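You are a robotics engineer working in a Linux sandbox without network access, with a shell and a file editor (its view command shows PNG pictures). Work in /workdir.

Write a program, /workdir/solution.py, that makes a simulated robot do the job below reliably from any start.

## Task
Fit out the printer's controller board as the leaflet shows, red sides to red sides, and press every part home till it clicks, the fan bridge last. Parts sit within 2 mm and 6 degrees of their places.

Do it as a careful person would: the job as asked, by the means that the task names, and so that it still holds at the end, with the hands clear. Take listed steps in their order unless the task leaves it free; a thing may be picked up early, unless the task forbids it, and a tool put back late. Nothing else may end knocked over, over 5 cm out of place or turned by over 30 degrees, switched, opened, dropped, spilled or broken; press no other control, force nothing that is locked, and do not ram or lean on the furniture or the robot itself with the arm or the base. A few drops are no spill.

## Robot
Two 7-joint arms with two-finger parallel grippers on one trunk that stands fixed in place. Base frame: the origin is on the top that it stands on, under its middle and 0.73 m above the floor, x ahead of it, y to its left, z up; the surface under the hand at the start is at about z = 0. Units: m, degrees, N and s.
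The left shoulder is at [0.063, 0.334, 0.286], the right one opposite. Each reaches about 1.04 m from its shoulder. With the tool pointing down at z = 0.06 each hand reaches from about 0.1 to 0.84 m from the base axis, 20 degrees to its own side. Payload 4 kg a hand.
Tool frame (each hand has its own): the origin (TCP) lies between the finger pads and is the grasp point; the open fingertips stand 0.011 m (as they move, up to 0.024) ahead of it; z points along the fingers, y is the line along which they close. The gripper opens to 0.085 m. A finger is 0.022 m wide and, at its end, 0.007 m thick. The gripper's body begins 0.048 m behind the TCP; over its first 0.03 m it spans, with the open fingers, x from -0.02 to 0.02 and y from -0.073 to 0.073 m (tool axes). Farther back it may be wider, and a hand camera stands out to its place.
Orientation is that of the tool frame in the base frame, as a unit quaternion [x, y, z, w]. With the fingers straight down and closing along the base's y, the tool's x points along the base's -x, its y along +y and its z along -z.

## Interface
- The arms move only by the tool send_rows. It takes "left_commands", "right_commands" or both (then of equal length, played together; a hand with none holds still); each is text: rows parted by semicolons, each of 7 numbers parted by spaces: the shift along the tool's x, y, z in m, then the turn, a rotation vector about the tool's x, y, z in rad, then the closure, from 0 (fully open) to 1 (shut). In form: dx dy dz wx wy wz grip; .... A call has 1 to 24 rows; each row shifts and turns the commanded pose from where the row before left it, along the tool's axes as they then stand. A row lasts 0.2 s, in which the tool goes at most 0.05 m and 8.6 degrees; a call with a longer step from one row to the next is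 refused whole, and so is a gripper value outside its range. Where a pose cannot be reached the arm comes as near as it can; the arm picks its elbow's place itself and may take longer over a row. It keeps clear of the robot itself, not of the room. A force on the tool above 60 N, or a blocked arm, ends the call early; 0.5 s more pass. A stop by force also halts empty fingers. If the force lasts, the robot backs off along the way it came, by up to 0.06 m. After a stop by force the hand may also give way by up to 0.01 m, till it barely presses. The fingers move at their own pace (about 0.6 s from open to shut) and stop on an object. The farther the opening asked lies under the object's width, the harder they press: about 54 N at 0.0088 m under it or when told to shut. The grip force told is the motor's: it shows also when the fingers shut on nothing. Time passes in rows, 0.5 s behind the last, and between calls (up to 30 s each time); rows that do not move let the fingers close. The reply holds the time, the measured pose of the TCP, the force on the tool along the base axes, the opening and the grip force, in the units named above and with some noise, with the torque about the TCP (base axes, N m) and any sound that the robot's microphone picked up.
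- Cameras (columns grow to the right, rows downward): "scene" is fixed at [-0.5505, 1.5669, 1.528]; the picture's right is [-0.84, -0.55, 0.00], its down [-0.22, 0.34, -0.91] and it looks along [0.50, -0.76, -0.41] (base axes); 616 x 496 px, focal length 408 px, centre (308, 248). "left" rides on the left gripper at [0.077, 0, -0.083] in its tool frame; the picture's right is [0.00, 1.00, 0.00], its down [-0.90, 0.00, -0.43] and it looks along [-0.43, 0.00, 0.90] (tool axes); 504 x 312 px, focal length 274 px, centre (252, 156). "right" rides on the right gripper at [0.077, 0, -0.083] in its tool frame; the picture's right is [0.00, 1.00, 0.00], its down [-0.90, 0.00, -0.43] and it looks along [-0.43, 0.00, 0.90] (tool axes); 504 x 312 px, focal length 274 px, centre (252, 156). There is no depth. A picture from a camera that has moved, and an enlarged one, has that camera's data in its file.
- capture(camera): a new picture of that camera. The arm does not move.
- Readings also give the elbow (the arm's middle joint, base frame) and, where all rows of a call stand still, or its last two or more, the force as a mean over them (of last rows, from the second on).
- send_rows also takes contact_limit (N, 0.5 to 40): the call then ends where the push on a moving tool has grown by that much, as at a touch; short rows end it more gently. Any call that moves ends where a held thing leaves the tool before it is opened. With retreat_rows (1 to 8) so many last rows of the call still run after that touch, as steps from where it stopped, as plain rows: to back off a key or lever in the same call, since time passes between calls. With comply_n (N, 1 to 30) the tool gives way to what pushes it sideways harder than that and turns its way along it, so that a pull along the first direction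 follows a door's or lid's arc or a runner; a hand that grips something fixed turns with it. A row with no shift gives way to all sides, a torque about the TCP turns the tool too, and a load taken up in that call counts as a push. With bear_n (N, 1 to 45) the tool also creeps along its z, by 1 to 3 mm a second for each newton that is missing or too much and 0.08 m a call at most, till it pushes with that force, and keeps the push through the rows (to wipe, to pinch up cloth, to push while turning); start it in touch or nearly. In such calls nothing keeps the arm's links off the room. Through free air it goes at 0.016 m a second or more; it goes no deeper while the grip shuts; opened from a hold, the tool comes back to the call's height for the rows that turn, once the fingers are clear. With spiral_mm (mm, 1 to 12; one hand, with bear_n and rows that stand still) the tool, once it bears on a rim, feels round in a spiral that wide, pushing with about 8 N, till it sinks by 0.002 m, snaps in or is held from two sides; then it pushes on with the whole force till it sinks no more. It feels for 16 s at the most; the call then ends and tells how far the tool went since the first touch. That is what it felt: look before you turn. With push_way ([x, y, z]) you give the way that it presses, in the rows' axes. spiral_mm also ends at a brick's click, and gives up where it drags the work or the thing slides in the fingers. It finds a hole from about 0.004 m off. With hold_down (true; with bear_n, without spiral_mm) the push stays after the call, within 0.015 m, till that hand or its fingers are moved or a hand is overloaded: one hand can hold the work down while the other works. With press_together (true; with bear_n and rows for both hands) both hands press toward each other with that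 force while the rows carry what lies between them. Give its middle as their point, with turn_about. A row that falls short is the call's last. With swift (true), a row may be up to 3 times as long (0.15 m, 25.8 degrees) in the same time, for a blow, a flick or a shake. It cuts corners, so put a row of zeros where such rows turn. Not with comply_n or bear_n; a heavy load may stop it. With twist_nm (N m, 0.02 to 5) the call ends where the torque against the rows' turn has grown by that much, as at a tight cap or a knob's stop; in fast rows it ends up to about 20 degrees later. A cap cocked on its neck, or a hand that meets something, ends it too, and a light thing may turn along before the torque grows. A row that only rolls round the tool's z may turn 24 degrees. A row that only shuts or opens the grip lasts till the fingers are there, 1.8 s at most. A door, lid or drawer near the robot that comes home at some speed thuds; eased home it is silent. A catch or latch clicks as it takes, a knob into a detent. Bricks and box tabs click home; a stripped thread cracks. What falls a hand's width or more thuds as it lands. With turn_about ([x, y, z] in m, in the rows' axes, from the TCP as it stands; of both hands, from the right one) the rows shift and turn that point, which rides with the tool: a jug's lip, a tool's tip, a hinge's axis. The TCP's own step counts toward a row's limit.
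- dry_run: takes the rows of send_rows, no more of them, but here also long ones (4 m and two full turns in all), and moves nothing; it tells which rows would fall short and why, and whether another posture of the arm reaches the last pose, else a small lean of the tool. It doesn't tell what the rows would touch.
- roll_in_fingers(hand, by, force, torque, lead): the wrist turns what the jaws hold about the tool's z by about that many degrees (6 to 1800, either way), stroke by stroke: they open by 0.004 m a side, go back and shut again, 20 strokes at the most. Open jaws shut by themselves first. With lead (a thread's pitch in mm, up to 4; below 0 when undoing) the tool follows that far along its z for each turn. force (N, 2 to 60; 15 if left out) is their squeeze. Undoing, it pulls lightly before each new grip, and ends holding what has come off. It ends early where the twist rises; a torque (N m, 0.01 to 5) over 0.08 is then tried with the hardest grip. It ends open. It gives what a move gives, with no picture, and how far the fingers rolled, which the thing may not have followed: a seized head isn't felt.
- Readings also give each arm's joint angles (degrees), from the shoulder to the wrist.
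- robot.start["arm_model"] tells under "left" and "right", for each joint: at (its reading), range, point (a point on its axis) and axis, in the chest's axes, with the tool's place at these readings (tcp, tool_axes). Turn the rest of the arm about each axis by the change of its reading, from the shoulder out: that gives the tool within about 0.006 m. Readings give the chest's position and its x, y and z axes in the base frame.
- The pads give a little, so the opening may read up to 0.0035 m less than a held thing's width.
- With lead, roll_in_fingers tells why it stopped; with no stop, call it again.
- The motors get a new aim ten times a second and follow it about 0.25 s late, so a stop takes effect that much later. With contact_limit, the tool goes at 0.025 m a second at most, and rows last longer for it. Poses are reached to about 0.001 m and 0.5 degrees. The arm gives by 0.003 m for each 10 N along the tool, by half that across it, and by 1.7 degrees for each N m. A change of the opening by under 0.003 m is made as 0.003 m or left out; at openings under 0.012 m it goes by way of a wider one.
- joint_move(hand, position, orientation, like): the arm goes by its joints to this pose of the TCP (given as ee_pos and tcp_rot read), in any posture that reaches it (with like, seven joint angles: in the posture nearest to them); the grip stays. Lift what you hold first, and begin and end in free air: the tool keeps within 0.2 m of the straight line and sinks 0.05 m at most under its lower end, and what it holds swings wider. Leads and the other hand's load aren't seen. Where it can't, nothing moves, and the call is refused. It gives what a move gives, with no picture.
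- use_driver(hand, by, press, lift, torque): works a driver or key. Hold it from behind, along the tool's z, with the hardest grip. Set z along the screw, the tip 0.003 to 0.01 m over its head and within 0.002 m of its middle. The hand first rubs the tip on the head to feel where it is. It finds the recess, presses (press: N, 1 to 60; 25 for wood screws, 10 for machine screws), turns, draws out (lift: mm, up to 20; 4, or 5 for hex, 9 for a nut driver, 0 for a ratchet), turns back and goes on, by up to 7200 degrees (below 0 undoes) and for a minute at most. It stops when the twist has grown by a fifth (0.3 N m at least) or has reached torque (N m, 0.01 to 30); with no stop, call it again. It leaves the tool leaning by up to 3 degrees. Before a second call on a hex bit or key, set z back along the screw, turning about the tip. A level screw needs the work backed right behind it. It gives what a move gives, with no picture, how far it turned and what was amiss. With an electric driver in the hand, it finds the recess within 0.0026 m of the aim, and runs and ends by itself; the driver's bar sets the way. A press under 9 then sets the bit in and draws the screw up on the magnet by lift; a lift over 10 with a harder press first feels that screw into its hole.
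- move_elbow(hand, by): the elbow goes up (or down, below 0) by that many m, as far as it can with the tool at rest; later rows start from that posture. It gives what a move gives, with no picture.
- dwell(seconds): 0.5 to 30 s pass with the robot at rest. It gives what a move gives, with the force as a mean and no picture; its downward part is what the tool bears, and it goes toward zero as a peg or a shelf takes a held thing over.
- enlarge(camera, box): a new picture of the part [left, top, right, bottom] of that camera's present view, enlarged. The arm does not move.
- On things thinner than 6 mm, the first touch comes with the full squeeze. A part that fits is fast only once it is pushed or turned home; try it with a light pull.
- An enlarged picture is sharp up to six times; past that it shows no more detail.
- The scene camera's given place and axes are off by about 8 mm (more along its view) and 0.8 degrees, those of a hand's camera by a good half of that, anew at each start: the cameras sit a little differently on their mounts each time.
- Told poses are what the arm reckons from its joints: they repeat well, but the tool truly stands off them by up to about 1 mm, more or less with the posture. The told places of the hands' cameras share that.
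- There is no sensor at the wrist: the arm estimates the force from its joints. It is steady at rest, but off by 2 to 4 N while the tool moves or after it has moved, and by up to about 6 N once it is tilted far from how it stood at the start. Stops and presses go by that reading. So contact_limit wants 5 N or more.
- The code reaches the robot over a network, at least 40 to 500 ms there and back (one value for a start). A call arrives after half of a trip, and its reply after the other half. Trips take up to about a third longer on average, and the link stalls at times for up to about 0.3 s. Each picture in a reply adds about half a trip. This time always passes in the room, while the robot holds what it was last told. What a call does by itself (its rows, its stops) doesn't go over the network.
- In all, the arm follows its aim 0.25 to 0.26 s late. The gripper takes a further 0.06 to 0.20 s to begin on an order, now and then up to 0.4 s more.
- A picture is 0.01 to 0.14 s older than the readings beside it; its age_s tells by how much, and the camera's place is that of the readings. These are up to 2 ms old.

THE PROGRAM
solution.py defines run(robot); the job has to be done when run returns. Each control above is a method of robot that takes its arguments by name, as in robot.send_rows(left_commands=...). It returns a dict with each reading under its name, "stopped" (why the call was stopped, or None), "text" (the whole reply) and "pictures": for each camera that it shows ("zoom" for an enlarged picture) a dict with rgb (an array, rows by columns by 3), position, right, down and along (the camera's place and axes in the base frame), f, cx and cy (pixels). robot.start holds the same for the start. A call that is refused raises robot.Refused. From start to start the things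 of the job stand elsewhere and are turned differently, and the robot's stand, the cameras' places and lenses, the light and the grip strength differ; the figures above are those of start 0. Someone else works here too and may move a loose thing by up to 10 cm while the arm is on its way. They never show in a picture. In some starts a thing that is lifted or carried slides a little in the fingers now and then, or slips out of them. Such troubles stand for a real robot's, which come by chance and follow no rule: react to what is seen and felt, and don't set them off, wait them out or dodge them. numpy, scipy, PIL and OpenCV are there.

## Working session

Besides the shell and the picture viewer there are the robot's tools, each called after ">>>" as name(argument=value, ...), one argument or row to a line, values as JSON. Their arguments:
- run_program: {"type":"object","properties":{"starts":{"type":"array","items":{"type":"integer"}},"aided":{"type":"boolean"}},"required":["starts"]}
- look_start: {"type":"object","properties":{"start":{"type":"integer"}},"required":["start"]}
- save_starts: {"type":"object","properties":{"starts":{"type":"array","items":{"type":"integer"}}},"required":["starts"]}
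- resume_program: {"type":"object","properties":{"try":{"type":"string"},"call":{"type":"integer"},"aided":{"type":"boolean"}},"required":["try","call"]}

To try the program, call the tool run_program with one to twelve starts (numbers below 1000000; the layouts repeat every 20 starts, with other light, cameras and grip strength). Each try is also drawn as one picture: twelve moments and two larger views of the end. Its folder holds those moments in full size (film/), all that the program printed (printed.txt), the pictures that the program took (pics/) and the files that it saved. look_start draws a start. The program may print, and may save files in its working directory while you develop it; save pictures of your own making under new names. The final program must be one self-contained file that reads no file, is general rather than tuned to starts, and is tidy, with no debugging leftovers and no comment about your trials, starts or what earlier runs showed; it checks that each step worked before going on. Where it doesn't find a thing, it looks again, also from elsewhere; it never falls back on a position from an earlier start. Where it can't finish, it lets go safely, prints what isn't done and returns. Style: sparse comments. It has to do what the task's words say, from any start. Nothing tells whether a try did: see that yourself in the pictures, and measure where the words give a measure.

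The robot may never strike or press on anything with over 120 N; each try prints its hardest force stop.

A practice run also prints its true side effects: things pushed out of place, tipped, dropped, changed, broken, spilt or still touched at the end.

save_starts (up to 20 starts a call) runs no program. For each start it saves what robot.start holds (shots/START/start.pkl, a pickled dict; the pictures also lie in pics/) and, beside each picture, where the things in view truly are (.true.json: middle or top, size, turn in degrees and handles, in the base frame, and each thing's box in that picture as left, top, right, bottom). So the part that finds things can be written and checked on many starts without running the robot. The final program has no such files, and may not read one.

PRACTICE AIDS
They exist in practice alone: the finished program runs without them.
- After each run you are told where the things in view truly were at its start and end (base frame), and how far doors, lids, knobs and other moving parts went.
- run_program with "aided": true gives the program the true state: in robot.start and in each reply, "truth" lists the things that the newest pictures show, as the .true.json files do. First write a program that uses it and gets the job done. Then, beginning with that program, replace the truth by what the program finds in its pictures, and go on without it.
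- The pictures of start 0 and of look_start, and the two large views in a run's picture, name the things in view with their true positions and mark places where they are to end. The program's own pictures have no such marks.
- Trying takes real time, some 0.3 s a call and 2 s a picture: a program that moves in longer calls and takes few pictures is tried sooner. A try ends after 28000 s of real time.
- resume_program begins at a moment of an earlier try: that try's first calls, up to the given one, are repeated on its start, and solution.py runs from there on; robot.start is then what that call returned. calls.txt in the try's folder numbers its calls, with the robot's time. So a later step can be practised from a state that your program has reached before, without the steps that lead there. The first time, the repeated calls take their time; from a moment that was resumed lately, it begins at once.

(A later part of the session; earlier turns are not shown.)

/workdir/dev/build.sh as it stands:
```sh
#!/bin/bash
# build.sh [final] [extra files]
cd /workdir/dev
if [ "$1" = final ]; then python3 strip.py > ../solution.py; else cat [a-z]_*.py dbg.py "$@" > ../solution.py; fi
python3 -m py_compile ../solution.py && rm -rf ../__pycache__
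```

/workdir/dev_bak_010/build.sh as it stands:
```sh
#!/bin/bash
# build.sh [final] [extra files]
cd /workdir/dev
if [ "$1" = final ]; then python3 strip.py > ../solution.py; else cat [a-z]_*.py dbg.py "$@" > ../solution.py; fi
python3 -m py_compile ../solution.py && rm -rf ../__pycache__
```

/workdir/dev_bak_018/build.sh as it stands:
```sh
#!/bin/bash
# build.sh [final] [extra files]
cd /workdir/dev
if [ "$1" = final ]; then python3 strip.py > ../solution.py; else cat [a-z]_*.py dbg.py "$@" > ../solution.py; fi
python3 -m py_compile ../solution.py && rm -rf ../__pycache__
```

```bash
cd /workdir && cat dev/j_look.py dev/d_things.py
```

```text
# ---------------------------------------------------------------- looking

class Lost(Trouble):
    """A part is not where it was thought to be."""


AROUND = range(0, 360, 45)


def in_sight(part, eye, screens):
    """The share of a part's edges that the screens (shape, pose) leave open to a point."""
    rays = apply(part.pose, part.shape.points[part.shape.outline(apply(inv(part.pose), eye))]) - eye
    return np.mean(np.all([np.ones(len(rays), bool)] + [shape.cast(apply(inv(T), eye), rays @ T[:3, :3]).min(0) > 0.99 for shape, T in screens], 0))


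class Eyes(Arms):
    """Keeps the list of things true by looking at them."""

    def zoom(self, hand, low, high):
        return self.call("enlarge", camera=hand, box=[*map(float, low), *map(float, high)])["pictures"]["zoom"]

    def pixel(self, hand, point):
        x, y, z = apply(inv(self.tool(hand) @ CAMERA @ self.mount[hand]), point)
        return PICTURE / 2 + FOCAL * np.array([x, y]) / max(z, 0.01), z

    def picture(self, hand, point, size):
        """An enlargement in which a thing of that size at that point fits."""
        centre, depth = self.pixel(hand, point)
        half = PICTURE / 2 / np.clip(PICTURE[1] * depth / (FOCAL * size), 1, 6)
        centre = np.clip(centre, half, PICTURE - half)
        return View(self, hand, self.zoom(hand, centre - half, centre + half))

    def panorama(self, hand):
        """The whole view at twice the size."""
        tiles = [[self.zoom(hand, PICTURE / 2 * (u, v), PICTURE / 2 * (u + 1, v + 1)) for u in (0, 1)] for v in (0, 1)]
        return View(self, hand, {**tiles[0][0], "rgb": np.vstack([np.hstack([t["rgb"] for t in row]) for row in tiles])})

    def spread(self, hand):
        if self.closure[hand]:
            self.set_opening(hand, FULL_OPENING)

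    def rest(self):
        self.call("dwell", seconds=0.6)

    def vantages(self, hand, point, azimuths, lean, distances, subject=None):
        """Places from which a hand's camera has a point in sight, as (cost, azimuth, tool pose, posture); the cheapest first."""
        found = []
        for azimuth, distance in itertools.product(azimuths, distances):
            eye = (view_pose(point, distance, azimuth, lean) @ CAMERA)[:3, 3]
            sight = chain(eye, point + 0.06 * unit(eye - point), 12, 0.01)
            if any(a == azimuth for _, a, _, _ in found) or ball_gap(sight, np.r_[TRUNK, COLUMNS, self.balls(OTHER[hand])[:-7]]) < 0:
                continue
            screens = nearby(self.standing(subject), point, distance)
            if any(shape.cast(apply(inv(T), eye), ((point - eye) @ T[:3, :3])[None]).min() < 1 - 0.012 / distance for shape, T in screens):
                continue
            hidden = 1 - in_sight(subject, eye, screens) if subject and subject.loose else 0
            for roll in range(0, 360, 90):
                T = view_pose(point, distance, azimuth, lean, roll)
                for cost, q in self.choices(hand, T)[:1]:
                    if ball_gap(sight[2:], arm_balls(hand, q, np.zeros((0, 4)))[0, :13]) > 0:
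                        found.append((cost + 20 * distance + 25 * hidden, azimuth, T, q))
        return sorted(found, key=lambda f: f[0])

    def face(self, hand, point, azimuths, lean, distances, subject=None):
        """Turn a hand's camera on a point; gives the azimuth it looks from, or None."""
        for cost, azimuth, T, q in self.vantages(hand, point, azimuths, lean, distances, subject)[:3]:
            if self.reach(hand, q, T):
                self.rest()
                return azimuth
        return None

    def visit(self, stances):
        for hand, T in stances:
            self.park(OTHER[hand])
            if any(self.reach(hand, q, T) for _, q in self.choices(hand, T)[:4]):
                self.rest()
                yield hand

    def overview(self, elsewhere=False):
        """Stances from which the hands together see the whole bench: the plain ones, or others drawn by lot."""
        stances, y = [], self.board.pose[1, 3]
        for hand in HANDS[::-1]:
            if not elsewhere:
                stances += [(hand, view_pose((x, y + dy * SIDE[hand], 0), 0.48, roll=roll)) for x, dy, roll in ((0.25, 0.2, 0), (0.22, 0.12, 180))]
                continue
            self.park(OTHER[hand])
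            for x, dy in ((0.12, 0.02), (0.34, 0.05), (0.34, 0.28), (0.12, 0.28)):
                point = np.array([x, y + dy * SIDE[hand], 0.05])
                some = self.vantages(hand, point, np.add(AROUND, self.random.uniform(0, 45)), 25, (0.36, 0.45))
                stances += [(hand, some[self.random.integers(len(some))][2])] if some else []
        return stances

    def set_up(self):
        """Find the board, the leaflet and the way the cameras sit, and then all the rest."""
        wall = Thing("wall", WALL, pose((0.385, 1.2, 0), turn((0, 1, 0), 20)))
        self.things = [wall, Thing("robot", FEET, np.eye(4)), Thing("robot", MAST, np.eye(4))]
        for hand in HANDS:
            self.move(hand, shifted(self.tool(hand), UP * max(0.37 - self.tool(hand)[2, 3], 0)), 0.04)
        for hand in self.visit([(h, view_pose((0.24, y, 0), 0.5)) for h, y in (("right", 0.1), ("right", -0.1), ("left", 0.3), ("left", 0.1))]):
            self.board = find_board(View(self, hand, self.call("capture", camera=hand)["pictures"][hand]), self.random)
            if self.board:
                break
        else:
            raise Trouble("the board is not to be seen")
        centre, far, near = self.board.middle, [], []
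        self.things += [self.board, Thing("neighbours", NEIGHBOURS, pose((0, centre[1] - 0.46, 0)))]
        cover = Thing("cover", Shape([block("any", 230, 0, 250, 500, 0, 50)]), pose((0, centre[1], 0)))
        self.things.append(cover)
        for hand in HANDS[::-1]:
            far += [self.panorama(hand) for _ in self.visit([s for s in self.overview() if s[0] == hand])]
            for azimuths, lean in (((90, 45, 135), 35), ((0, 180), 25), ((270, 315, 225), 35), ((45, 225), 30), ((135, 315), 30)):
                if self.face(hand, centre, azimuths, lean, (0.24, 0.32, 0.4), cover) is not None:
                    near.append(self.picture(hand, centre, 0.14))
        self.things.remove(cover)
        support = calibrate(self.board, near + far, self.random)
        debug("calibrated", len(near), len(far), support, self.board.pose[:3, 3], [untwist(m) * 1000 for m in self.mount.values()])
        if support < 0.5:
            raise Trouble("the board does not look as it should")
        wall.pose[1, 3] = self.board.pose[1, 3] - 0.35
        self.things.append(find_leaflet(far, self.board))
        self.survey(views=far)

    def survey(self, elsewhere=False, views=None):
        """Find the holders and the loose parts anew."""
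        for hand in HANDS:
            self.park(hand)
            self.spread(hand)
        stances = self.overview(elsewhere)
        views = views or [self.panorama(hand) for hand in self.visit(stances)]
        fixed = [t for t in self.things if not t.loose and t.name != "holder"]
        scans = [Scan(view, fixed) for view in views]
        holders = find_holders(scans, self.board, self.random)
        big = max(holders, [t for t in self.things if t.name == "holder"], key=len) + find_bridge(scans, self.board)
        spots, zooms = find_spots(scans, self.board), []
        self.things = fixed + big
        for hand in self.visit(stances[::-1]):
            zooms.append([])
            for _, point, _ in spots:
                if (np.abs(self.pixel(hand, point)[0] / PICTURE - 0.5) < 0.48).all() and not showing(zooms[-1], point, 0.025):
                    zooms[-1].append(self.picture(hand, point, 0.05))
        for part in find_parts(spots, zooms, self.things, self.random):
            if sum(t.name == part.name for t in self.things) < sum(seat[0] == part.name for seat in SEATS):
                self.things.append(part)
        debug_survey(self, views)

    def locate(self, part, views, anew=False, wander=0.6):
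        """Fit a part's pose, starting from where it is thought to be; gives the pose and the edge support."""
        shape, point, others = part.shape, part.middle, self.standing(part)
        views = showing(views, point, 0.004) or views
        if part.name == "bridge":
            return fit_edges(shape, part.pose, views, (4, 3) + REACHES, (3, 3, 3, 5, 5, 5), nearby(others, point, 0.1), wander)
        scans = [Scan(view, [t for t in others if t.name != "wall"], point) for view in views]
        stages = [(12, 16, 2.5, 10), (6, 20, 1.5, 5), (3, 24, 0.6, 2)]
        poses = [part.pose, *search(shape, np.tile(part.pose, (12, 1, 1)), scans, stages, self.random)[0]]
        if anew:
            poses += [T for _, T in guesses(shape, point, None, scans, self.random)[:5]]
        T, support, score = refine(shape, poses, scans, nearby(others, point), wander)
        if part.name in KEYED:
            debug("keyed", merit(support, score), merit(*refine(shape, [T @ HALF_TURN], scans, nearby(others, point), wander)[1:]))
            T, support, _ = refine(shape, [T, T @ HALF_TURN], scans, nearby(others, point), wander)
        return T, support

    def inspect(self, part):
        """Look at a part from near by and from two sides, and place it and its neighbours anew."""
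        point, views, azimuths = part.middle, [], AROUND
        for hand in sorted(HANDS, key=lambda h: (0.2 - point[1]) * SIDE[h]):
            while len(views) < 2:
                self.park(OTHER[hand])
                self.spread(hand)
                azimuth = self.face(hand, point, azimuths, 30, np.array([0.22, 0.3, 0.38]) + 0.5 * part.shape.radius, part)
                if azimuth is None:
                    break
                views.append(self.picture(hand, point, 0.035 + 1.7 * part.shape.radius))
                azimuths = [a for a in azimuths if 80 < (a - azimuth) % 360 < 280]
        T, support = self.locate(part, views, anew=True) if views else (None, 0)
        debug_fit("inspect", part, T, support, views)
        if support < 0.55:
            raise Lost(f"the {part.name} is not where it was")
        part.pose, part.views = T, views
        for other in self.standing(part):
            if other.loose and other.name != "bridge" and len(showing(views, other.middle, 0.006)) == 2:
                T, support = self.locate(other, views)
                other.pose = T if support > 0.6 else other.pose

    def register(self, view):
        """Shift a view so that it has the board just where it is known to be."""
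        T, support = fit_edges(BOARD, self.board.pose, [view], REACHES, (2, 2, 2, 0.15, 0.15, 0.15), [(t.shape, t.pose) for t in self.things if t.name in SHAPES])
        debug("register", view.hand, round(float(support), 2), (T[:3, 3] - self.board.pose[:3, 3]) / MM)
        if support > 0.35:
            view.told = self.board.pose @ inv(T) @ view.told
        return view

# ---------------------------------------------------------------- the things of the job (mm; red sides at -x, feet at z = 0)

def block(colour, x, y, half_x, half_y, z0, z1, chamfer=0.0):
    return colour, x - half_x, x + half_x, y - half_y, y + half_y, z0, z1, chamfer


def driver_shape(sink, card):
    boxes = [block(card, 0, 0, 7.55, 10.15, 8.5, 10.15), block(sink, 0, 1, 4.75, 6.95, 10.15, 12.1), block("grey", 0, -8.2, 1.2, 1.2, 10.15, 11)]
    boxes += [block(sink, x, 1, 0.5, 6.95, 12.1, 22) for x in (-4.25, -1.42, 1.42, 4.25)]
    for x, colour in ((-6.35, "red"), (6.35, "black")):
        boxes += [block(colour, x, 0, 1.2, 10.15, *z) for z in ((6, 8.5), (10.15, 10.2))]
        boxes += [block("pin", x, (k - 3.5) * 2.54, 0.32, 0.32, 0, 6) for k in range(8)]
    return Shape(boxes, 0.9, blank=("grey",))


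def fuse_shape(colour):
    blades = [block("metal", x, 0, 2.62, 0.4, 0, 6.55) for x in (-4.6, 4.6)]
    return Shape([block(colour, 0, 0, 9.1, 2.1, 6.55, 16.6, 0.26), block(colour, 0, 0, 9.45, 2.55, 16.6, 19, 0.4)] + blades, 0.7)


def board_shape():
    top = 11.6
    boxes = [block("navy", 0, 0, 79, 52, 0, top), block("black", 14, -8, 6.9, 6.9, top, 12.85),
             block("black", -20, -28, 12.5, 9.5, top, 21.95, 0.35), block("red", -34.5, -28, 2, 9.5, top, 21.95, 0.35),
             block("green", 18, -34, 12.4, 6, top, 23.3, 0.35), block("white", 56, -28, 6.4, 3.5, top, 21.5, 0.35)]
    boxes += [block("black", -58, y, 11.4, 4.45, top, 21.25, 0.35) for y in (-14, -36)]
    for s in (-1, 1):
        boxes += [block("orange", 81.5 * s, 0, 1.5, 56, 0, 14.6, 0.9), block("orange", 0, 54.5 * s, 83, 1.5, 0, 14.6, 0.9),
                  block("orange", 91 * s, 0, 8, 9, 0, 4, 0.6), block("any", 92 * s, 0, 3.5, 3.5, 4, 6.5), block("any", 68 * s, 26, 3, 3, top, 23.6)]
    for x in (-42, -14, 14, 42):
        boxes += [block(colour, x + dx, 26, 2.2, 11.4, top, 20.7, 0.2) for dx, colour in ((-6.35, "red"), (6.35, "black"))]
        boxes += [block("white", x, 46, 6.6, 3.1, top, 17.6)]
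    return Shape(boxes, 1.8)


TERMINALS = (-7.5, -2.5, 2.5, 7.5)
SHAPES = {
    "blue driver": driver_shape("blue", "purple"),
    "gold driver": driver_shape("gold", "green"),
    "red fuse": fuse_shape("red"),
    "blue fuse": fuse_shape("blue"),
    "relay": Shape([block("grey", 1.5, 0, 9.5, 7.95, 8, 30, 0.75), block("red", -9.5, 0, 1.5, 7.95, 8, 30, 0.75), block("gold", -6.5, 0, 0.4, 3.15, 0, 8)]
                   + [block("gold", 5, y, 2.45, 0.4, 0, 8) for y in (-4.25, 4.25)], 0.9),
    "plug": Shape([block("green", 0, 0, 10.5, 7.05, 8.4, 21.4, 0.65), block("green", 0, 0, 10.05, 3.48, 0, 8.4)]
                  + [block("grey", x, 0, 1.5, 7.1, 13.9, 16.9) for x in TERMINALS] + [block("black", x, 0, 1.6, 1.6, 21.35, 21.45) for x in TERMINALS],
                  0.8, blank=("grey",), rings=[(x, 7.2 * s, 15.4, 1.72, 0, s, 0) for x in TERMINALS for s in (-1, 1)]),
    "stick": Shape([block("gold", 0, 0, 7.95, 3.72, 6.7, 36.9, 1.6), block("metal", 0, 0, 4.2, 1.3, 0, 6.7)], 0.9),
    "bridge": Shape([block("grey", 0, 0, 20, 20, 33, 43), block("grey", 0, 0, 74.5, 21, 30, 33)] + [block("black", x, 0, 6.4, 16.6, 0, 30) for x in (-68, 68)],
                    1.5, rings=[(0, 0, 43.05, 18.3, 0, 0, 1)]),
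}
BOARD = board_shape()
HOLDERS = [
    Shape([block("white", 0, 0, 46, 75, 0, 5), block("white", 0, 55, 6.8, 3.8, 5, 16)]
          + [block("white", x, y, 9.3, 12, 5, 16) for x in (-24, 24) for y in (-48, 4)], 2.5),
    Shape([block("white", 0, 0, 46, 75, 0, 5), block("white", 0, 51, 12.9, 6.4, 5, 16), block("white", 0, -4, 12.4, 9.4, 5, 16)]
          + [block("white", x, -51, 10.8, 4.2, 5, 16) for x in (-26, 26)], 2.5),
]
LEAFLET = Shape([("any", 0, 150, -210, 210, 0, 282, 0)])
WALL = Shape([("any", 0, 150, -2400, 0, 0, 282, 0)])
NEIGHBOURS = Shape([("any", 150, 450, -400, 0, 0, 110, 0)])
FEET = Shape([block("any", x, y, r * np.cos(a), r * np.sin(a), 0, top) for a in np.radians([20, 37, 53, 70])
              for x, y, r, top in ((60, -330, 48, 290), (60, 330, 48, 290), (0, 0, 47, 80))])
MAST = Shape([block("any", -5, 0, 90, 28, 80, 135)])

# What goes where on the board, in the leaflet's order: name, place of the part's foot, height of the socket's rim.
Task = collections.namedtuple("Task", "name place rim")
SEATS = [*(Task("blue driver", (x, 26, 13.9), 20.7) for x in (-42, -14, 14)), Task("gold driver", (42, 26, 13.9), 20.7),
         Task("red fuse", (-58, -14, 14.6), 21.25), Task("blue fuse", (-58, -36, 14.6), 21.25), Task("relay", (-20, -28, 14), 21.95),
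         Task("plug", (18, -34, 14.7), 23.3), Task("stick", (56, -28, 14), 21.5), Task("bridge", (0, 26, 11.6), 23.6)]
KEYED = ("blue driver", "gold driver", "relay")
# The fingers that put a part in keep above this level of it, those that hand it over keep below.
WAIST = {"blue driver": 12, "gold driver": 12, "red fuse": 13.7, "blue fuse": 13.7, "relay": 18, "plug": 13, "stick": 21, "bridge": 33.5}
HALF_TURN = pose(R=turn(UP, 180))


class Thing:
    def __init__(self, name, shape, T):
        self.name, self.shape, self.pose = name, shape, T
        self.loose = name in SHAPES
        self.views = []

    @property
    def middle(self):
        return apply(self.pose, self.shape.middle)
```

```bash
cd /workdir && dev/build.sh && cp -r dev dev_bak_020 && ls runs | tail -5; df -h /workdir | tail -1
```

```text
018_start17
018_start18
018_start19
019_start0
019_start4
/dev/vda        252G  2.4G   79G   3% /
```

>>> run_program(
  starts=[0,19,13,1],
)

```text
start 0: the program ran to its end; ended at 2244 s after 1299 calls; force stops 0; side effects: none; picture: runs/020_start0/film.png
truly, at the start (base frame, m): blue motor driver middle [0.276, 0.426, 0.012], turned -137.0 degrees; blue motor driver middle [0.319, 0.285, 0.007], turned -169.0 degrees; red fuse middle [0.329, 0.118, 0.01], turned 119.0 degrees; grey relay middle [0.308, 0.061, 0.008], turned -91.0 degrees; memory stick middle [0.344, 0.379, 0.028], turned -92.0 degrees; fan bridge middle [0.384, 0.122, 0.022], turned -88.0 degrees; controller leaflet middle [0.529, 0.175, 0.133], turned -90.0 degrees; driver holder middle [0.289, 0.38, 0.008], turned -92.0 degrees; fuse holder middle [0.285, -0.015, 0.008], turned -90.0 degrees
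truly, at the end (base frame, m): blue motor driver middle [0.286, 0.161, 0.025], turned -89.0 degrees; blue motor driver middle [0.286, 0.189, 0.025], turned -90.0 degrees; blue motor driver middle [0.286, 0.217, 0.025], turned -90.0 degrees; gold motor driver middle [0.286, 0.133, 0.025], turned -90.0 degrees; blue fuse middle [0.224, 0.233, 0.024], turned -90.0 degrees; grey relay middle [0.232, 0.195, 0.029], turned -90.0 degrees; green terminal plug middle [0.226, 0.157, 0.025], turned 90.0 degrees; memory stick middle [0.232, 0.119, 0.032], turned -90.0 degrees; fan bridge middle [0.286, 0.175, 0.033], turned -90.0 degrees; feed knob middle [0.28, -0.405, 0.087], turned -90.0 degrees; extruder cover middle [0.28, -0.405, 0.072], turned -90.0 degrees; red scrap tray middle [0.3, -0.595, 0.012], turned -90.0 degrees; black thumb nut middle [0.28, -0.366, 0.083], turned -90.0 degrees; extruder leaflet middle [0.529, -0.405, 0.133], turned -90.0 degrees; driver holder middle [0.288, 0.38, 0.008], turned -92.0 degrees
All parts are fitted.

start 19: the program ran to its end; ended at 2170 s after 1050 calls; force stops 0; side effects: none; picture: runs/020_start19/film.png
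truly, at the start (base frame, m): blue motor driver middle [0.266, 0.251, 0.007], turned -101.0 degrees; blue motor driver middle [0.414, 0.18, 0.007], turned 4.0 degrees; blue motor driver middle [0.119, 0.069, 0.007], turned -58.0 degrees; gold motor driver middle [0.148, 0.12, 0.007], turned 117.0 degrees; blue fuse middle [0.399, -0.102, 0.002], turned 119.0 degrees; grey relay middle [0.33, -0.304, 0.008], turned 13.0 degrees; green terminal plug middle [0.182, -0.298, 0.012], turned 18.0 degrees; memory stick middle [0.323, 0.17, 0.028], turned -85.0 degrees; fan bridge middle [0.373, 0.005, 0.022], turned -74.0 degrees; controller leaflet middle [0.529, -0.025, 0.133], turned -90.0 degrees; driver holder middle [0.268, 0.166, 0.008], turned -85.0 degrees; fuse holder middle [0.198, -0.258, 0.008], turned -83.0 degrees; gearbox leaflet middle [0.731, -0.005, 0.133], turned 90.0 degrees
truly, at the end (base frame, m): blue motor driver middle [0.286, -0.011, 0.025], turned -90.0 degrees; blue motor driver middle [0.286, -0.039, 0.025], turned -90.0 degrees; blue motor driver middle [0.286, 0.017, 0.025], turned -90.0 degrees; gold motor driver middle [0.286, -0.067, 0.025], turned -90.0 degrees; red fuse middle [0.246, 0.033, 0.024], turned 90.0 degrees; blue fuse middle [0.224, 0.033, 0.024], turned -90.0 degrees; grey relay middle [0.232, -0.005, 0.029], turned -90.0 degrees; green terminal plug middle [0.226, -0.043, 0.025], turned 90.0 degrees; memory stick middle [0.232, -0.08, 0.032], turned -90.0 degrees; fan bridge middle [0.286, -0.025, 0.033], turned -90.0 degrees; feed knob middle [0.28, -0.605, 0.087], turned -90.0 degrees; black thumb nut middle [0.28, -0.566, 0.083], turned -90.0 degrees; extruder cover middle [0.28, -0.605, 0.072], turned -90.0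 degrees; extruder leaflet middle [0.528, -0.605, 0.133], turned -90.0 degrees; red scrap tray middle [0.3, -0.795, 0.012], turned -90.0 degrees
All parts are fitted.

start 13: the program ran to its end; ended at 2471 s after 1376 calls; force stops 0; side effects: none; picture: runs/020_start13/film.png
truly, at the start (base frame, m): blue motor driver middle [0.358, 0.133, 0.007], turned -134.0 degrees; blue motor driver middle [0.183, 0.303, 0.007], turned 57.0 degrees; blue motor driver middle [0.26, 0.106, 0.023], turned 48.0 degrees; gold motor driver middle [0.084, 0.136, 0.007], turned -143.0 degrees; red fuse middle [0.337, -0.272, 0.002], turned -118.0 degrees; blue fuse middle [0.187, 0.154, 0.002], turned 49.0 degrees; grey relay middle [0.166, -0.05, 0.013], turned -114.0 degrees; green terminal plug middle [0.158, 0.061, 0.007], turned 16.0 degrees; memory stick middle [0.35, 0.258, 0.028], turned -93.0 degrees; fan bridge middle [0.367, 0.042, 0.022], turned -84.0 degrees; controller leaflet middle [0.529, 0.075, 0.133], turned -90.0 degrees; driver holder middle [0.295, 0.261, 0.008], turned -93.0 degrees; gearbox leaflet middle [0.731, 0.095, 0.133], turned 90.0 degrees; fuse holder middle [0.158, -0.085, 0.008], turned -100.0 degrees; new drive gear middle [0.25, -0.355, 0.01], turned -90.0 degrees
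truly, at the end (base frame, m): blue motor driver middle [0.286, 0.089, 0.025], turned -90.0 degrees; blue motor driver middle [0.286, 0.117, 0.025], turned -90.0 degrees; blue motor driver middle [0.286, 0.061, 0.025], turned -90.0 degrees; gold motor driver middle [0.286, 0.033, 0.025], turned -90.0 degrees; red fuse middle [0.246, 0.133, 0.024], turned -90.0 degrees; blue fuse middle [0.224, 0.133, 0.024], turned -90.0 degrees; grey relay middle [0.232, 0.095, 0.029], turned -90.0 degrees; green terminal plug middle [0.226, 0.057, 0.025], turned -91.0 degrees; memory stick middle [0.232, 0.018, 0.032], turned 90.0 degrees; fan bridge middle [0.286, 0.075, 0.033], turned -90.0 degrees; feed knob middle [0.28, -0.505, 0.087], turned -90.0 degrees; extruder cover middle [0.28, -0.505, 0.072], turned -90.0 degrees; black thumb nut middle [0.28, -0.466, 0.083], turned -90.0 degrees; extruder leaflet middle [0.528, -0.505, 0.133], turned -90.0 degrees; red scrap tray middle [0.3, -0.695, 0.012], turned -90.0 degrees; new drive gear middle [0.25, -0.355, 0.01], turned -90.0 degrees
All parts are fitted.

start 1: the program ran to its end; ended at 2129 s after 932 calls; force stops 0; side effects: none; picture: runs/020_start1/film.png
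truly, at the start (base frame, m): blue motor driver middle [0.062, 0.238, 0.007], turned 116.0 degrees; blue motor driver middle [0.235, 0.167, 0.007], turned 31.0 degrees; blue motor driver middle [0.353, 0.032, 0.007], turned 138.0 degrees; gold motor driver middle [0.378, 0.265, 0.007], turned -146.0 degrees; blue fuse middle [0.122, -0.001, 0.002], turned 115.0 degrees; grey relay middle [0.393, -0.268, 0.008], turned -93.0 degrees; green terminal plug middle [0.21, -0.349, 0.007], turned 8.0 degrees; memory stick middle [0.38, 0.135, 0.028], turned -92.0 degrees; fan bridge middle [0.288, -0.081, 0.022], turned -139.0 degrees; controller leaflet middle [0.522, -0.015, 0.133], turned -91.0 degrees; driver holder middle [0.325, 0.138, 0.008], turned -92.0 degrees; fuse holder middle [0.285, -0.215, 0.008], turned -90.0 degrees; gearbox leaflet middle [0.731, -0.005, 0.133], turned 90.0 degrees; extruder leaflet middle [0.528, -0.605, 0.133], turned -90.0 degrees; black thumb nut middle [0.28, -0.566, 0.083], turned -90.0 degrees; feed knob middle [0.28, -0.605, 0.087], turned -90.0 degrees
truly, at the end (base frame, m): blue motor driver middle [0.286, -0.011, 0.025], turned -90.0 degrees; blue motor driver middle [0.286, -0.039, 0.025], turned -90.0 degrees; blue motor driver middle [0.286, 0.017, 0.025], turned -90.0 degrees; gold motor driver middle [0.286, -0.067, 0.025], turned -90.0 degrees; red fuse middle [0.246, 0.033, 0.024], turned 90.0 degrees; blue fuse middle [0.224, 0.033, 0.024], turned -90.0 degrees; grey relay middle [0.232, -0.005, 0.029], turned -90.0 degrees; green terminal plug middle [0.226, -0.043, 0.025], turned -90.0 degrees; memory stick middle [0.232, -0.081, 0.032], turned -90.0 degrees; fan bridge middle [0.286, -0.025, 0.033], turned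 90.0 degrees; feed knob middle [0.28, -0.605, 0.087], turned -90.0 degrees; black thumb nut middle [0.28, -0.566, 0.083], turned -90.0 degrees; extruder cover middle [0.28, -0.605, 0.072], turned -90.0 degrees; extruder leaflet middle [0.528, -0.605, 0.133], turned -90.0 degrees; red scrap tray middle [0.3, -0.795, 0.012], turned -90.0 degrees
All parts are fitted.
```

View /workdir/runs/020_start0/film.png

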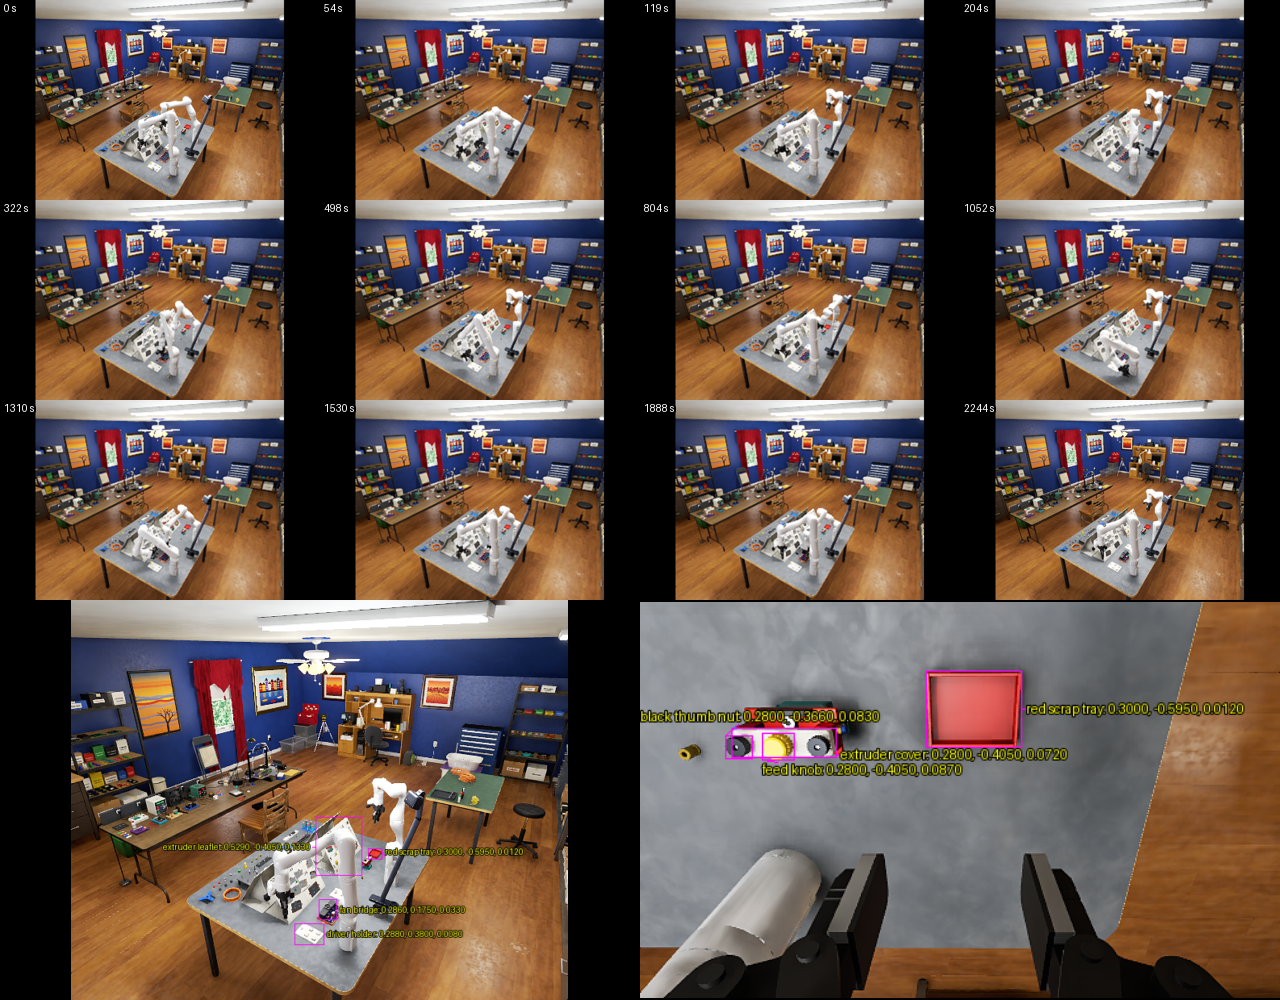

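```bash
cd /workdir && cat dev/lg.py; for s in 0 19 13 1; do echo "== $s"; grep -E "TROUBLE|drag|pushed|no click|aside|refused|keyed|heard|left the" runs/020_start$s/log.txt | grep -v "snap" | cut -c1-170 | head -60; done
```

```text
"""lg.py RUN [from-call [to-call]] [-v]: compact log"""
import sys,re
a=[x for x in sys.argv[1:] if x[0]!='-']; v='-v' in sys.argv
lo=int(a[1]) if len(a)>1 else 0; hi=int(a[2]) if len(a)>2 else 1e9
for l in open(f'/workdir/runs/{a[0]}/log.txt'):
    m=re.match(r'\[(\d+) (\d+)s\] (.*)',l)
    if not m or not lo<=int(m[1])<=hi: continue
    t=m[3]
    if not v:
        if re.match(r'register|  press|refused|spot|holder|board|calibrated|grip|meeting|watch|  eased|aligned',t) or 'heard: snap' in t: continue
        f=re.match(r'#\d+ (held|pick|inspect) .*? ([\d.]+) change \[(.*)\]',t)
        if f:
            c=[abs(float(x)) for x in f[3].split()]
            if float(f[2])>0.62 and max(c[:3])<2 and max(c[3:])<4: continue
    elif t.startswith(('register','refused')) and '-r' not in sys.argv: continue
    t=re.sub(r'\s+',' ',t).replace('the force on the tool changed by as much as was asked','contact').split('; the commanded')[0]
    t=re.sub(r'(-?\d+\.\d)\d+(?=[^\]]*\]$)',r'\1',t) if 'change' in t or 'press' in t else t
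    if 'survey' in t: t=t.split('[')[0]+' '.join(n[:6]+str(p).replace(' ','') for n,p,_ in eval(t[t.index('['):]) if n not in('leaflet','holder'))
    print(m[1],t[:230])
== 0
[120 206s] keyed 370.7882 262.576
[137 243s] refused right 4 [ 29.4  31.3 -27.8 103.5  75.7  -6.9 147.3] [  7.746  23.879  -1.907 125.891 117.209 -44.695 132.33 ] [ 0.376 -0.078  0.162]
[158 281s] refused left 4 [ 17.3  35.7  -7.7 124.3 -82.5  49.3 123.8] [  25.777   12.13    -0.     136.621   -0.541   30.851 -115.595] [0.287 0.217 0.119]
[202 360s] keyed 376.3466 275.2531
[217 393s] refused left 4 [ 24.3   3.2 -34.5 136.2  37.6  38.8 126.2] [ 36.148  42.545  -0.    115.378  98.7   -62.616 116.777] [ 0.236 -0.136  0.157]
[280 500s] keyed 326.9939 221.8166
[312 553s] refused right 4 [  41.8   33.8   -2.7  118.4 -107.7   27.6  -43.6] [64.779 41.296  0.    82.226 -0.422 56.407 25.583] [0.287 0.16  0.119]
[314 561s]   reply joint_move {'hand': 'right'} stopped (right hand): the held thing left the tool; the commanded pose is now the measured one
[314 561s] TROUBLE the right arm was stopped: stopped (right hand): the held thing left the tool; the commanded pose is now the measured one
[398 692s] keyed 314.1196 219.8936
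[431 767s]   reply joint_move {'hand': 'right'} stopped (right hand): the held thing left the tool; the commanded pose is now the measured one
[431 767s] TROUBLE the right arm was stopped: stopped (right hand): the held thing left the tool; the commanded pose is now the measured one
[510 890s] keyed 277.2182 227.0652
[510 890s] keyed 354.1167 72.9731
[587 1032s] keyed 378.8158 285.8392
[587 1032s] aside gold driver [0.072 0.421 0.007] 3.9185 left 0.0203 0.0293 43.3155
[602 1058s] refused left 4 [-47.2  25.  -32.3 125.1  21.2  58.8 157.9] [ -18.951   24.581    0.     128.92    30.651   38.555 -138.642] [0.288 0.511 0.096]
[603 1064s]   reply joint_move {'hand': 'left'} stopped (left hand): the held thing left the tool; the commanded pose is now the measured one
[603 1064s] TROUBLE the left arm was stopped: stopped (left hand): the held thing left the tool; the commanded pose is now the measured one
[676 1196s] keyed 374.1222 270.0
[795 1421s] refused left 4 [-43.6   5.3   3.2  96.7  -0.4  78.1 -88.1] [  1.569 -79.512 -14.194 117.828  36.     82.061 -49.078] [0.072 0.455 0.523]
[796 1429s] refused left 3 [-22.4 -37.1  -5.6 107.1  17.   79.9 -67.3] [  1.569 -79.512 -14.194 117.828  36.     82.061 -49.078] [0.072 0.455 0.523]
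[797 1431s] refused left 2 [-11.9 -58.7  -9.3 112.5  25.5  80.2 -56.7] [  1.569 -79.512 -14.194 117.828  36.     82.061 -49.078] [0.072 0.455 0.523]
[798 1433s] refused left 1 [ 23.8 -59.1 -27.9 114.8  43.3 104.  -82.7] [  1.569 -79.512 -14.194 117.828  36.     82.061 -49.078] [0.072 0.455 0.523]
[846 1508s] aside blue fuse [0.177 0.174 0.002] 1.3086 right 0.0189 0.0279 4.0092
[893 1602s] refused left 4 [ 68.2  17.7  -2.1 108.6 -49.9   3.3 -88.6] [ 80.264  26.973   0.    122.823 -92.22  -37.702 -91.992] [ 0.324 -0.098  0.174]
[965 1719s] keyed 297.1832 -105.8635
[1048 1850s] no click [-1.052 -0.055  1.011 -0.762 -1.542 -0.222]
[1087 1909s] keyed 278.7574 47.5928
[1087 1909s] pushed True [-0.993  0.333  0.16   0.489  1.758  0.289]
== 19
[120 255s] keyed 335.1083 220.3877
[202 429s] keyed 343.3668 227.6577
[218 466s] refused right 4 [  75.2   66.3   16.1   33.7  -12.3   94.3 -167.1] [81.769 47.254 -0.    85.471 51.011 55.069 94.827] [0.334 0.198 0.12 ]
[284 600s] keyed 351.1535 245.2415
[359 746s] aside red fuse [ 0.268 -0.092  0.014] 17.0044 right 0.0124 0.0215 15.2306
[386 805s] keyed 375.641 265.8958
[401 838s]   reply joint_move {'hand': 'right'} head pan, tilt: [-6.2, 68.8] | stopped (right hand): the held thing left the tool; the commanded pose is now the measured 
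[401 838s] TROUBLE the right arm was stopped: stopped (right hand): the held thing left the tool; the commanded pose is now the measured one
[486 1018s] keyed 332.679 242.91
[636 1320s] TROUBLE the left hand fell short
[653 1376s] aside bridge [0.373 0.005 0.021] 0.2605 right 0.04 0.049 0.2394
[758 1584s] keyed 334.7585 -8.9518
[857 1795s] refused left 4 [ 57.5  39.7 -11.2  90.1  70.4   1.2 130.4] [ 41.772  49.583  -0.     96.432 115.146 -59.264  96.817] [ 0.265 -0.177  0.103]
== 13
[118 247s] keyed 379.291 265.5573
[154 328s] refused left 4 [-17.2  37.2  -7.7 132.1 -52.3  49.4 139.4] [  43.928    7.394   -3.444  128.369    2.839   35.161 -137.999] [0.283 0.098 0.172]
[195 403s] keyed 346.2082 233.1086
[195 403s] aside blue driver [0.359 0.133 0.008] 2.7508 right 0.0139 0.0229 13.6112
[225 469s] keyed 372.3821 255.8039
[470 809s] keyed 245.0981 156.3601
[527 906s] keyed 377.253 266.1858
[623 1084s] TROUBLE the right hand did not get hold of the red fuse
[652 1145s]   reply joint_move {'hand': 'left'} head pan, tilt: [1.4, 61.8] | heard: thud | stopped (left hand): the held thing left the tool; the commanded pose is now t
[652 1145s] TROUBLE the left arm was stopped: stopped (left hand): the held thing left the tool; the commanded pose is now the measured one
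[841 1498s]   reply joint_move {'hand': 'left'} head pan, tilt: [1.4, 61.8] | heard: thud | stopped (left hand): the held thing left the tool; the commanded pose is now t
[841 1498s] TROUBLE the left arm was stopped: stopped (left hand): the held thing left the tool; the commanded pose is now the measured one
[970 1749s]   reply send_rows {} head pan, tilt: [1.4, 61.8] | stopped in row 3 (left hand): the held thing left the tool; the commanded pose is now the measured one
[970 1749s] TROUBLE the left hand was stopped: stopped in row 3 (left hand): the held thing left the tool; the commanded pose is now the measured one
[1102 2005s] keyed 354.8515 -2.7666
[1133 2065s] refused left 4 [ 22.3  31.1  -6.5 116.4 -75.4  49.   30.2] [  53.249   15.267   -0.     128.715   -0.35    36.676 -142.94 ] [0.233 0.095 0.128]
[1250 2261s] TROUBLE the left hand fell short
== 1
[118 292s] keyed 353.3508 229.4527
[197 461s] keyed 383.4814 286.1977
[277 652s] aside bridge [ 0.287 -0.081  0.022] 0.302 right 0.04 0.049 0.4214
[303 724s] keyed 315.7316 224.9237
[381 912s] keyed 383.7021 273.5748
[396 945s] refused left 4 [-10.5  15.5  -4.9 119.2 -27.7  55.4 100.3] [-26.9    45.2     0.    136.25  -56.395  66.166 -23.54 ] [0.284 0.178 0.147]
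[451 1055s] TROUBLE the right hand fell short
[544 1273s] aside blue fuse [ 0.122 -0.002  0.002] 1.9145 right 0.0189 0.0279 11.6796
[604 1424s] refused left 4 [-19.   35.7  -3.7 124.9 -48.5  58.9  96. ] [  60.872   20.42     0.     121.949   -0.114   37.533 -151.04 ] [0.224 0.033 0.122]
[649 1529s] keyed 227.3262 -76.0079
[803 1869s] TROUBLE the right hand fell short
```

```bash
cd /workdir && python3 dev/lg.py 020_start0 280 700 | grep -v keyed | cut -c1-200; echo; python3 dev/lg.py 020_start0 1020 1100 -v | cut -c1-160
```

```text
280 plan blue driver [0.276 0.426 0.012] 6.1 left 0.0203 0.0293 6.4332 True
314  reply joint_move {'hand': 'right'} stopped (right hand): the held thing left the tool
314 TROUBLE the right arm was stopped: stopped (right hand): the held thing left the tool
391 #23 survey bridge[384,122,21] plug[126,73,7] relay[308,60,9] stick[345,379,26] blue f[178,173,2] red fu[330,118,11] gold d[72,420,7] blue d[250,212,24]
398 plan blue driver [0.249 0.212 0.025] 7.0 left 0.0151 0.0211 35.8619 True
431  reply joint_move {'hand': 'right'} stopped (right hand): the held thing left the tool
431 TROUBLE the right arm was stopped: stopped (right hand): the held thing left the tool
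504 #29 survey bridge[384,122,21] plug[126,74,7] relay[308,60,8] stick[345,379,25] blue f[178,173,2] red fu[330,118,10] gold d[72,420,7] blue d[276,79,15]
510 #30 inspect blue driver 0.7 change [-0.4 -4.1 0.2 1.7 1.2 -2.8 ]
510 plan blue driver [0.275 0.078 0.01 ] 7.0 right 0.0151 0.0211 0.898 True
575 #37 seated blue driver 0.8 change [0.1 0.1 0.2 0.1 0.2 0.7 ]
587 aside gold driver [0.072 0.421 0.007] 3.9185 left 0.0203 0.0293 43.3155
603  reply joint_move {'hand': 'left'} stopped (left hand): the held thing left the tool
603 TROUBLE the left arm was stopped: stopped (left hand): the held thing left the tool
669 #41 survey bridge[384,122,21] relay[308,60,9] plug[126,73,7] stick[344,378,27] gold d[247,469,7] blue f[178,173,2] red fu[330,118,10]
676 plan gold driver [0.247 0.469 0.007] 5.0 left 0.0203 0.0293 12.9602 True

1021 aligned relay right 
1021  press [0.426 0.196 9.752] [0. 0. 0.] 0
1022  press [0.626 0.296 8.552] [ 0.1 -0.2 0.6] 0
1023  press [ 0.126 -0.104 7.952] [0.9 0.1 1.6] 0
1024  press [ 0.126 -0.104 7.552] [ 0.4 -1.3 3.6] 0
1025  press [ 0.126 -0.004 7.352] [ 0.3 -1.8 4.9] 0
1026  press [ 0.126 -0.004 6.952] [-0.1 -2.5 6.4] 0
1027  press [ 0.226 -0.004 6.352] [-0.2 -3.6 8.7] 0
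1028  press [ 0.226 -0.004 6.152] [-0.7 -4.7 11.8] 0
1029  press [ 0.226 -0.004 5.952] [-0.8 -5.4 13.7] 0
1030  press [ 0.126 -0.104 5.552] [-0.3 -5.2 17.1] 0
1031  press [ 0.126 -0.204 5.452] [-1. -5.1 20.2] 0
1032  press [ 0.226 -0.204 5.352] [-1.3 -5.6 21.9] 0
1033  press [0.126 0.196 4.552] [-1.4 -6.2 24.1] 0
1034  press [0.126 0.296 4.352] [-2.2 -5.9 26.5] 0
1035  press [0.126 0.296 3.652] [-1.5 -5.6 29.1] 0
1036  press [0.126 0.596 3.352] [-2.2 -5.2 30.8] 0
1037  press [0.026 1.096 2.852] [-2.3 -4.3 32.7] 0
1038  press [0.126 1.396 0.652] [-1.8 -3.6 31.6] 0
1039  press [ 0.326 1.296 -0.248] [-1.9 -4.4 32.8] 0
1040  press [ 0.326 1.196 -0.248] [-3. -4.6 36. ] 0
1041  press [ 0.426 1.196 -0.348] [-3.3 -6.2 39.5] 0
1042  press [ 0.426 1.096 -0.348] [-2.7 -6.4 40.8] 0
1043  press [ 0.426 1.096 -0.348] [-3.1 -8. 44.5] 0
1044  press [ 0.526 0.996 -0.548] [-3.9 -7.9 47.4] 0
1045  press [ 0.526 0.896 -0.648] [-3.6 -6.5 50. ] 0
1046  eased [ 0.626 1.596 -0.548] [-0.9 -1.6 0.7]
1048 #76 held relay 0.7 change [ 0.9 -0.5 1.5 -0.5 -2.1 -0.0]
1048 no click [-1.052 -0.055 1.011 -0.762 -1.542 -0.222]
1052 #77 seated relay 0.8 change [-0.2 -0.2 0.8 -0.1 -4.3 0.0]
1061  press [-0.031 0.021 9.372] [0. 0. 0.] 0
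1062  press [-0.231 -0.079 8.272] [ 0.7 -0.7 -0.2] 0
1063  press [0.169 0.421 6.872] [ 1.3 -0.7 -0.2] 0
1064  press [-0.131 0.321 5.872] [ 1.4 -1.1 0.4] 0
1065  press [0.069 0.421 3.672] [ 1.5 -0.8 -0.4] 0
1066  press [-0.131 0.321 2.272] [ 1.8 -0.3 0.4] 0
1067  press [ 0.569 -0.679 1.272] [ 1.7 -0.9 0.6] 0
1068  press [0.369 0.021 1.272] [ 1.8 -2.8 3.2] 0
1069  press [ 0.269 -0.079 1.272] [ 2.1 -1.9 4.3] 0
1070  press [ 0.269 -0.079 1.272] [ 1.8 -3.1 7.7] 0
1071  press [ 0.169 -0.079 1.172] [ 1.3 -4.4 11.1] 0
1072  press [ 0.169 -0.079 1.172] [ 1. -5.7 14.6] 0
1073  press [ 0.269 -0.079 1.172] [ 0.8 -6.5 16.4] 0
1074  press [ 0.269 -0.079 1.072] [ 0. -6.3 19.4] 0
1075  press [ 0.269 -0.079 1.072] [-0.4 -7.5 22.7] 0
1076  press [ 0.269 -0.179 1.072] [ 0.3 -7.4 25.7] 0
1077  reply send_rows {} heard: snap
1077  press [ 0.569 -2.179 -0.328] [-1.5 -9.1 26.9] 1
1078  press [ 0.769 -2.279 -0.428] [-1.2 -7.7 28.9] 1
1079  eased [ 0.769 -2.279 -0.228] [ 0.1 -0.5 0.3]
1087 keyed 278.7574 47.5928
1087 #78 inspect relay 0.7 change [-0.9 0.3 0.1 0.4 1.7 0.2]
1087 pushed True [-0.993 0.333 0.16 0.489 1.758 0.289]
1094 #79 inspect plug 0.8 change [-0.9 -0.3 0.1 -0.5 0.1 0.1]
1094 plan plug [0.125 0.074 0.007] 4.7 right 0.021 0.03 0.0878 True
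1098 #80 pick plug 0.9 change [-0.0 0.2 0.2 0.1 -0.0 0.0]
```

```bash
cd /workdir && python3 dev/lg.py 020_start13 195 1376 | grep -v keyed | sed 's/head pan, tilt: \[[^]]*\]//' | grep -vE "reply (send_rows|joint_move|dwell) \{[^}]*\} *$" | cut -c1-200
```

```text
195 aside blue driver [0.359 0.133 0.008] 2.7508 right 0.0139 0.0229 13.6112
210 lay blue driver right [0.366 0.387 0.008]
225 plan blue driver [0.366 0.386 0.007] 5.0 left 0.0203 0.0293 13.3245 True
294 #20 seated blue driver 0.8 change [ 0.3 0.1 -0.0 0.0 -0.3 -0.1]
464 #21 survey bridge[367,42,22] plug[157,61,7] stick[350,258,27] blue f[187,154,2] relay[165,-50,13] gold d[84,136,7] red fu[337,-272,2] blue d[260,106,23]
470 plan blue driver [0.26 0.106 0.023] 0.6 right 0.0095 0.0185 1.2116 False
518 #27 seated blue driver 0.8 change [-0.0 0.3 0.1 0.8 -0.1 0.2]
527 plan gold driver [0.084 0.136 0.007] 4.9 right 0.0203 0.0293 13.1693 True
597 #35 seated gold driver 0.8 change [0.0 0.3 0.0 0.7 0.0 0.4]
610 #36 inspect red fuse 0.9 change [ -0.1 -0.6 -0.2 -0.0 -0.4 -179.3]
610 plan red fuse [ 0.337 -0.272 0.002] 8.7 right 0.0182 0.0272 4.4031 True
619  reply send_rows {'contact_limit': 6}  | stopped in row 9 (right hand): contact
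619 touched right 0.004 [-0.497 -0.306 1.466]
623 TROUBLE the right hand did not get hold of the red fuse
631 #38 inspect red fuse 0.8 change [ -1.1 0.0 0.1 0.4 1.7 179.3]
631 plan red fuse [ 0.337 -0.273 0.002] 7.2 left 0.0182 0.0272 2.8378 True
644  reply send_rows {'contact_limit': 6}  | stopped in row 10 (left hand): contact
644 touched left 0.004 [-0.175 -0.005 1.333]
652  reply joint_move {'hand': 'left'}  | heard: thud | stopped (left hand): the held thing left the tool
652 TROUBLE the left arm was stopped: stopped (left hand): the held thing left the tool
724 #41 survey bridge[367,42,21] plug[158,61,6] red fu[286,-226,1] stick[351,259,28] blue f[188,155,2] relay[166,-50,12]
731 plan red fuse [ 0.285 -0.226 0.002] 6.8 right 0.0182 0.0272 3.3208 True
741  reply send_rows {'contact_limit': 6}  | stopped in row 9 (right hand): contact
741 touched right 0.004 [-0.118 -0.484 1.243]
798 #49 seated red fuse 0.8 change [ 0.2 -0.0 -0.0 0.0 0.1 0.1]
808 plan blue fuse [0.187 0.154 0.002] 6.6 right 0.0182 0.0272 3.2275 True
817  reply send_rows {'contact_limit': 6}  | stopped in row 9 (right hand): contact
817 touched right 0.004 [ 0.113 -1.018 1.578]
841  reply joint_move {'hand': 'left'}  | heard: thud | stopped (left hand): the held thing left the tool
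841 TROUBLE the left arm was stopped: stopped (left hand): the held thing left the tool
911 #55 survey bridge[367,42,21] plug[158,61,6] stick[351,259,26] blue f[346,-73,2] relay[166,-50,12]
917 #56 inspect blue fuse 0.8 change [ -0.3 -0.1 -0.1 -0.8 1.3 -179.2]
917 plan blue fuse [ 0.345 -0.074 0.002] 6.7 right 0.0182 0.0272 4.2858 True
926  reply send_rows {'contact_limit': 6}  | stopped in row 9 (right hand): contact
926 touched right 0.004 [0.798 0.286 1.34 ]
970  reply send_rows {}  | stopped in row 3 (left hand): the held thing left the tool
970 TROUBLE the left hand was stopped: stopped in row 3 (left hand): the held thing left the tool
1042 #63 survey bridge[367,42,22] plug[158,61,6] stick[351,259,27] relay[166,-50,12] blue f[226,136,24]
1048 #64 inspect blue fuse 0.7 change [ 1.4 -1.9 5.1 -3.2 7.6 0.9]
1048 plan blue fuse [0.225 0.134 0.029] 0.7 right 0.0051 0.0141 8.2875 False
1061 #66 held blue fuse 0.4 change [-1.0 0.0 -0.7 0.2 -0.9 0.0 ]
1093 #69 seated blue fuse 0.8 change [-0.2 -0.0 -0.1 -0.6 0.0 -0.2]
1102 plan relay [ 0.166 -0.05 0.013] 4.7 right 0.022 0.028 0.4878 True
1170 #77 seated relay 0.8 change [-0.1 0.0 -0.0 -0.4 0.6 -0.0]
1179 #78 inspect plug 0.8 change [ -0.1 0.9 0.4 0.4 0.0 -179.4]
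1179 plan plug [0.158 0.06 0.007] 3.6 right 0.021 0.03 0.5076 True
1248 #85 seated plug 0.8 change [-0.3 0.1 -0.1 1.2 0.0 -0.6]
1249  reply send_rows {} left hand out of reach, approached as far as the arm can: row 2 (row 2: the arm would meet the other arm; short by 0.02 m and 0.0 degrees) | 
1250  reply send_rows {} left hand out of reach, approached as far as the arm can: row 1 (row 1: the arm would meet the other arm; short by 0.011 m and 0.0 degrees) | 
1250 TROUBLE the left hand fell short
1259 plan stick [0.35 0.259 0.028] 0.4 left 0.0074 0.0164 1.1007 False
1303 #91 seated stick 0.8 change [ 0.3 -0.0 0.2 1.0 0.7 0.1]
1313 plan bridge [0.367 0.042 0.022] 0.4 right 0.04 0.049 0.0672 False
1369 #97 seated bridge 0.6 change [ 0.0 -0.0 0.0 -0.0 -0.0 0.0]
```

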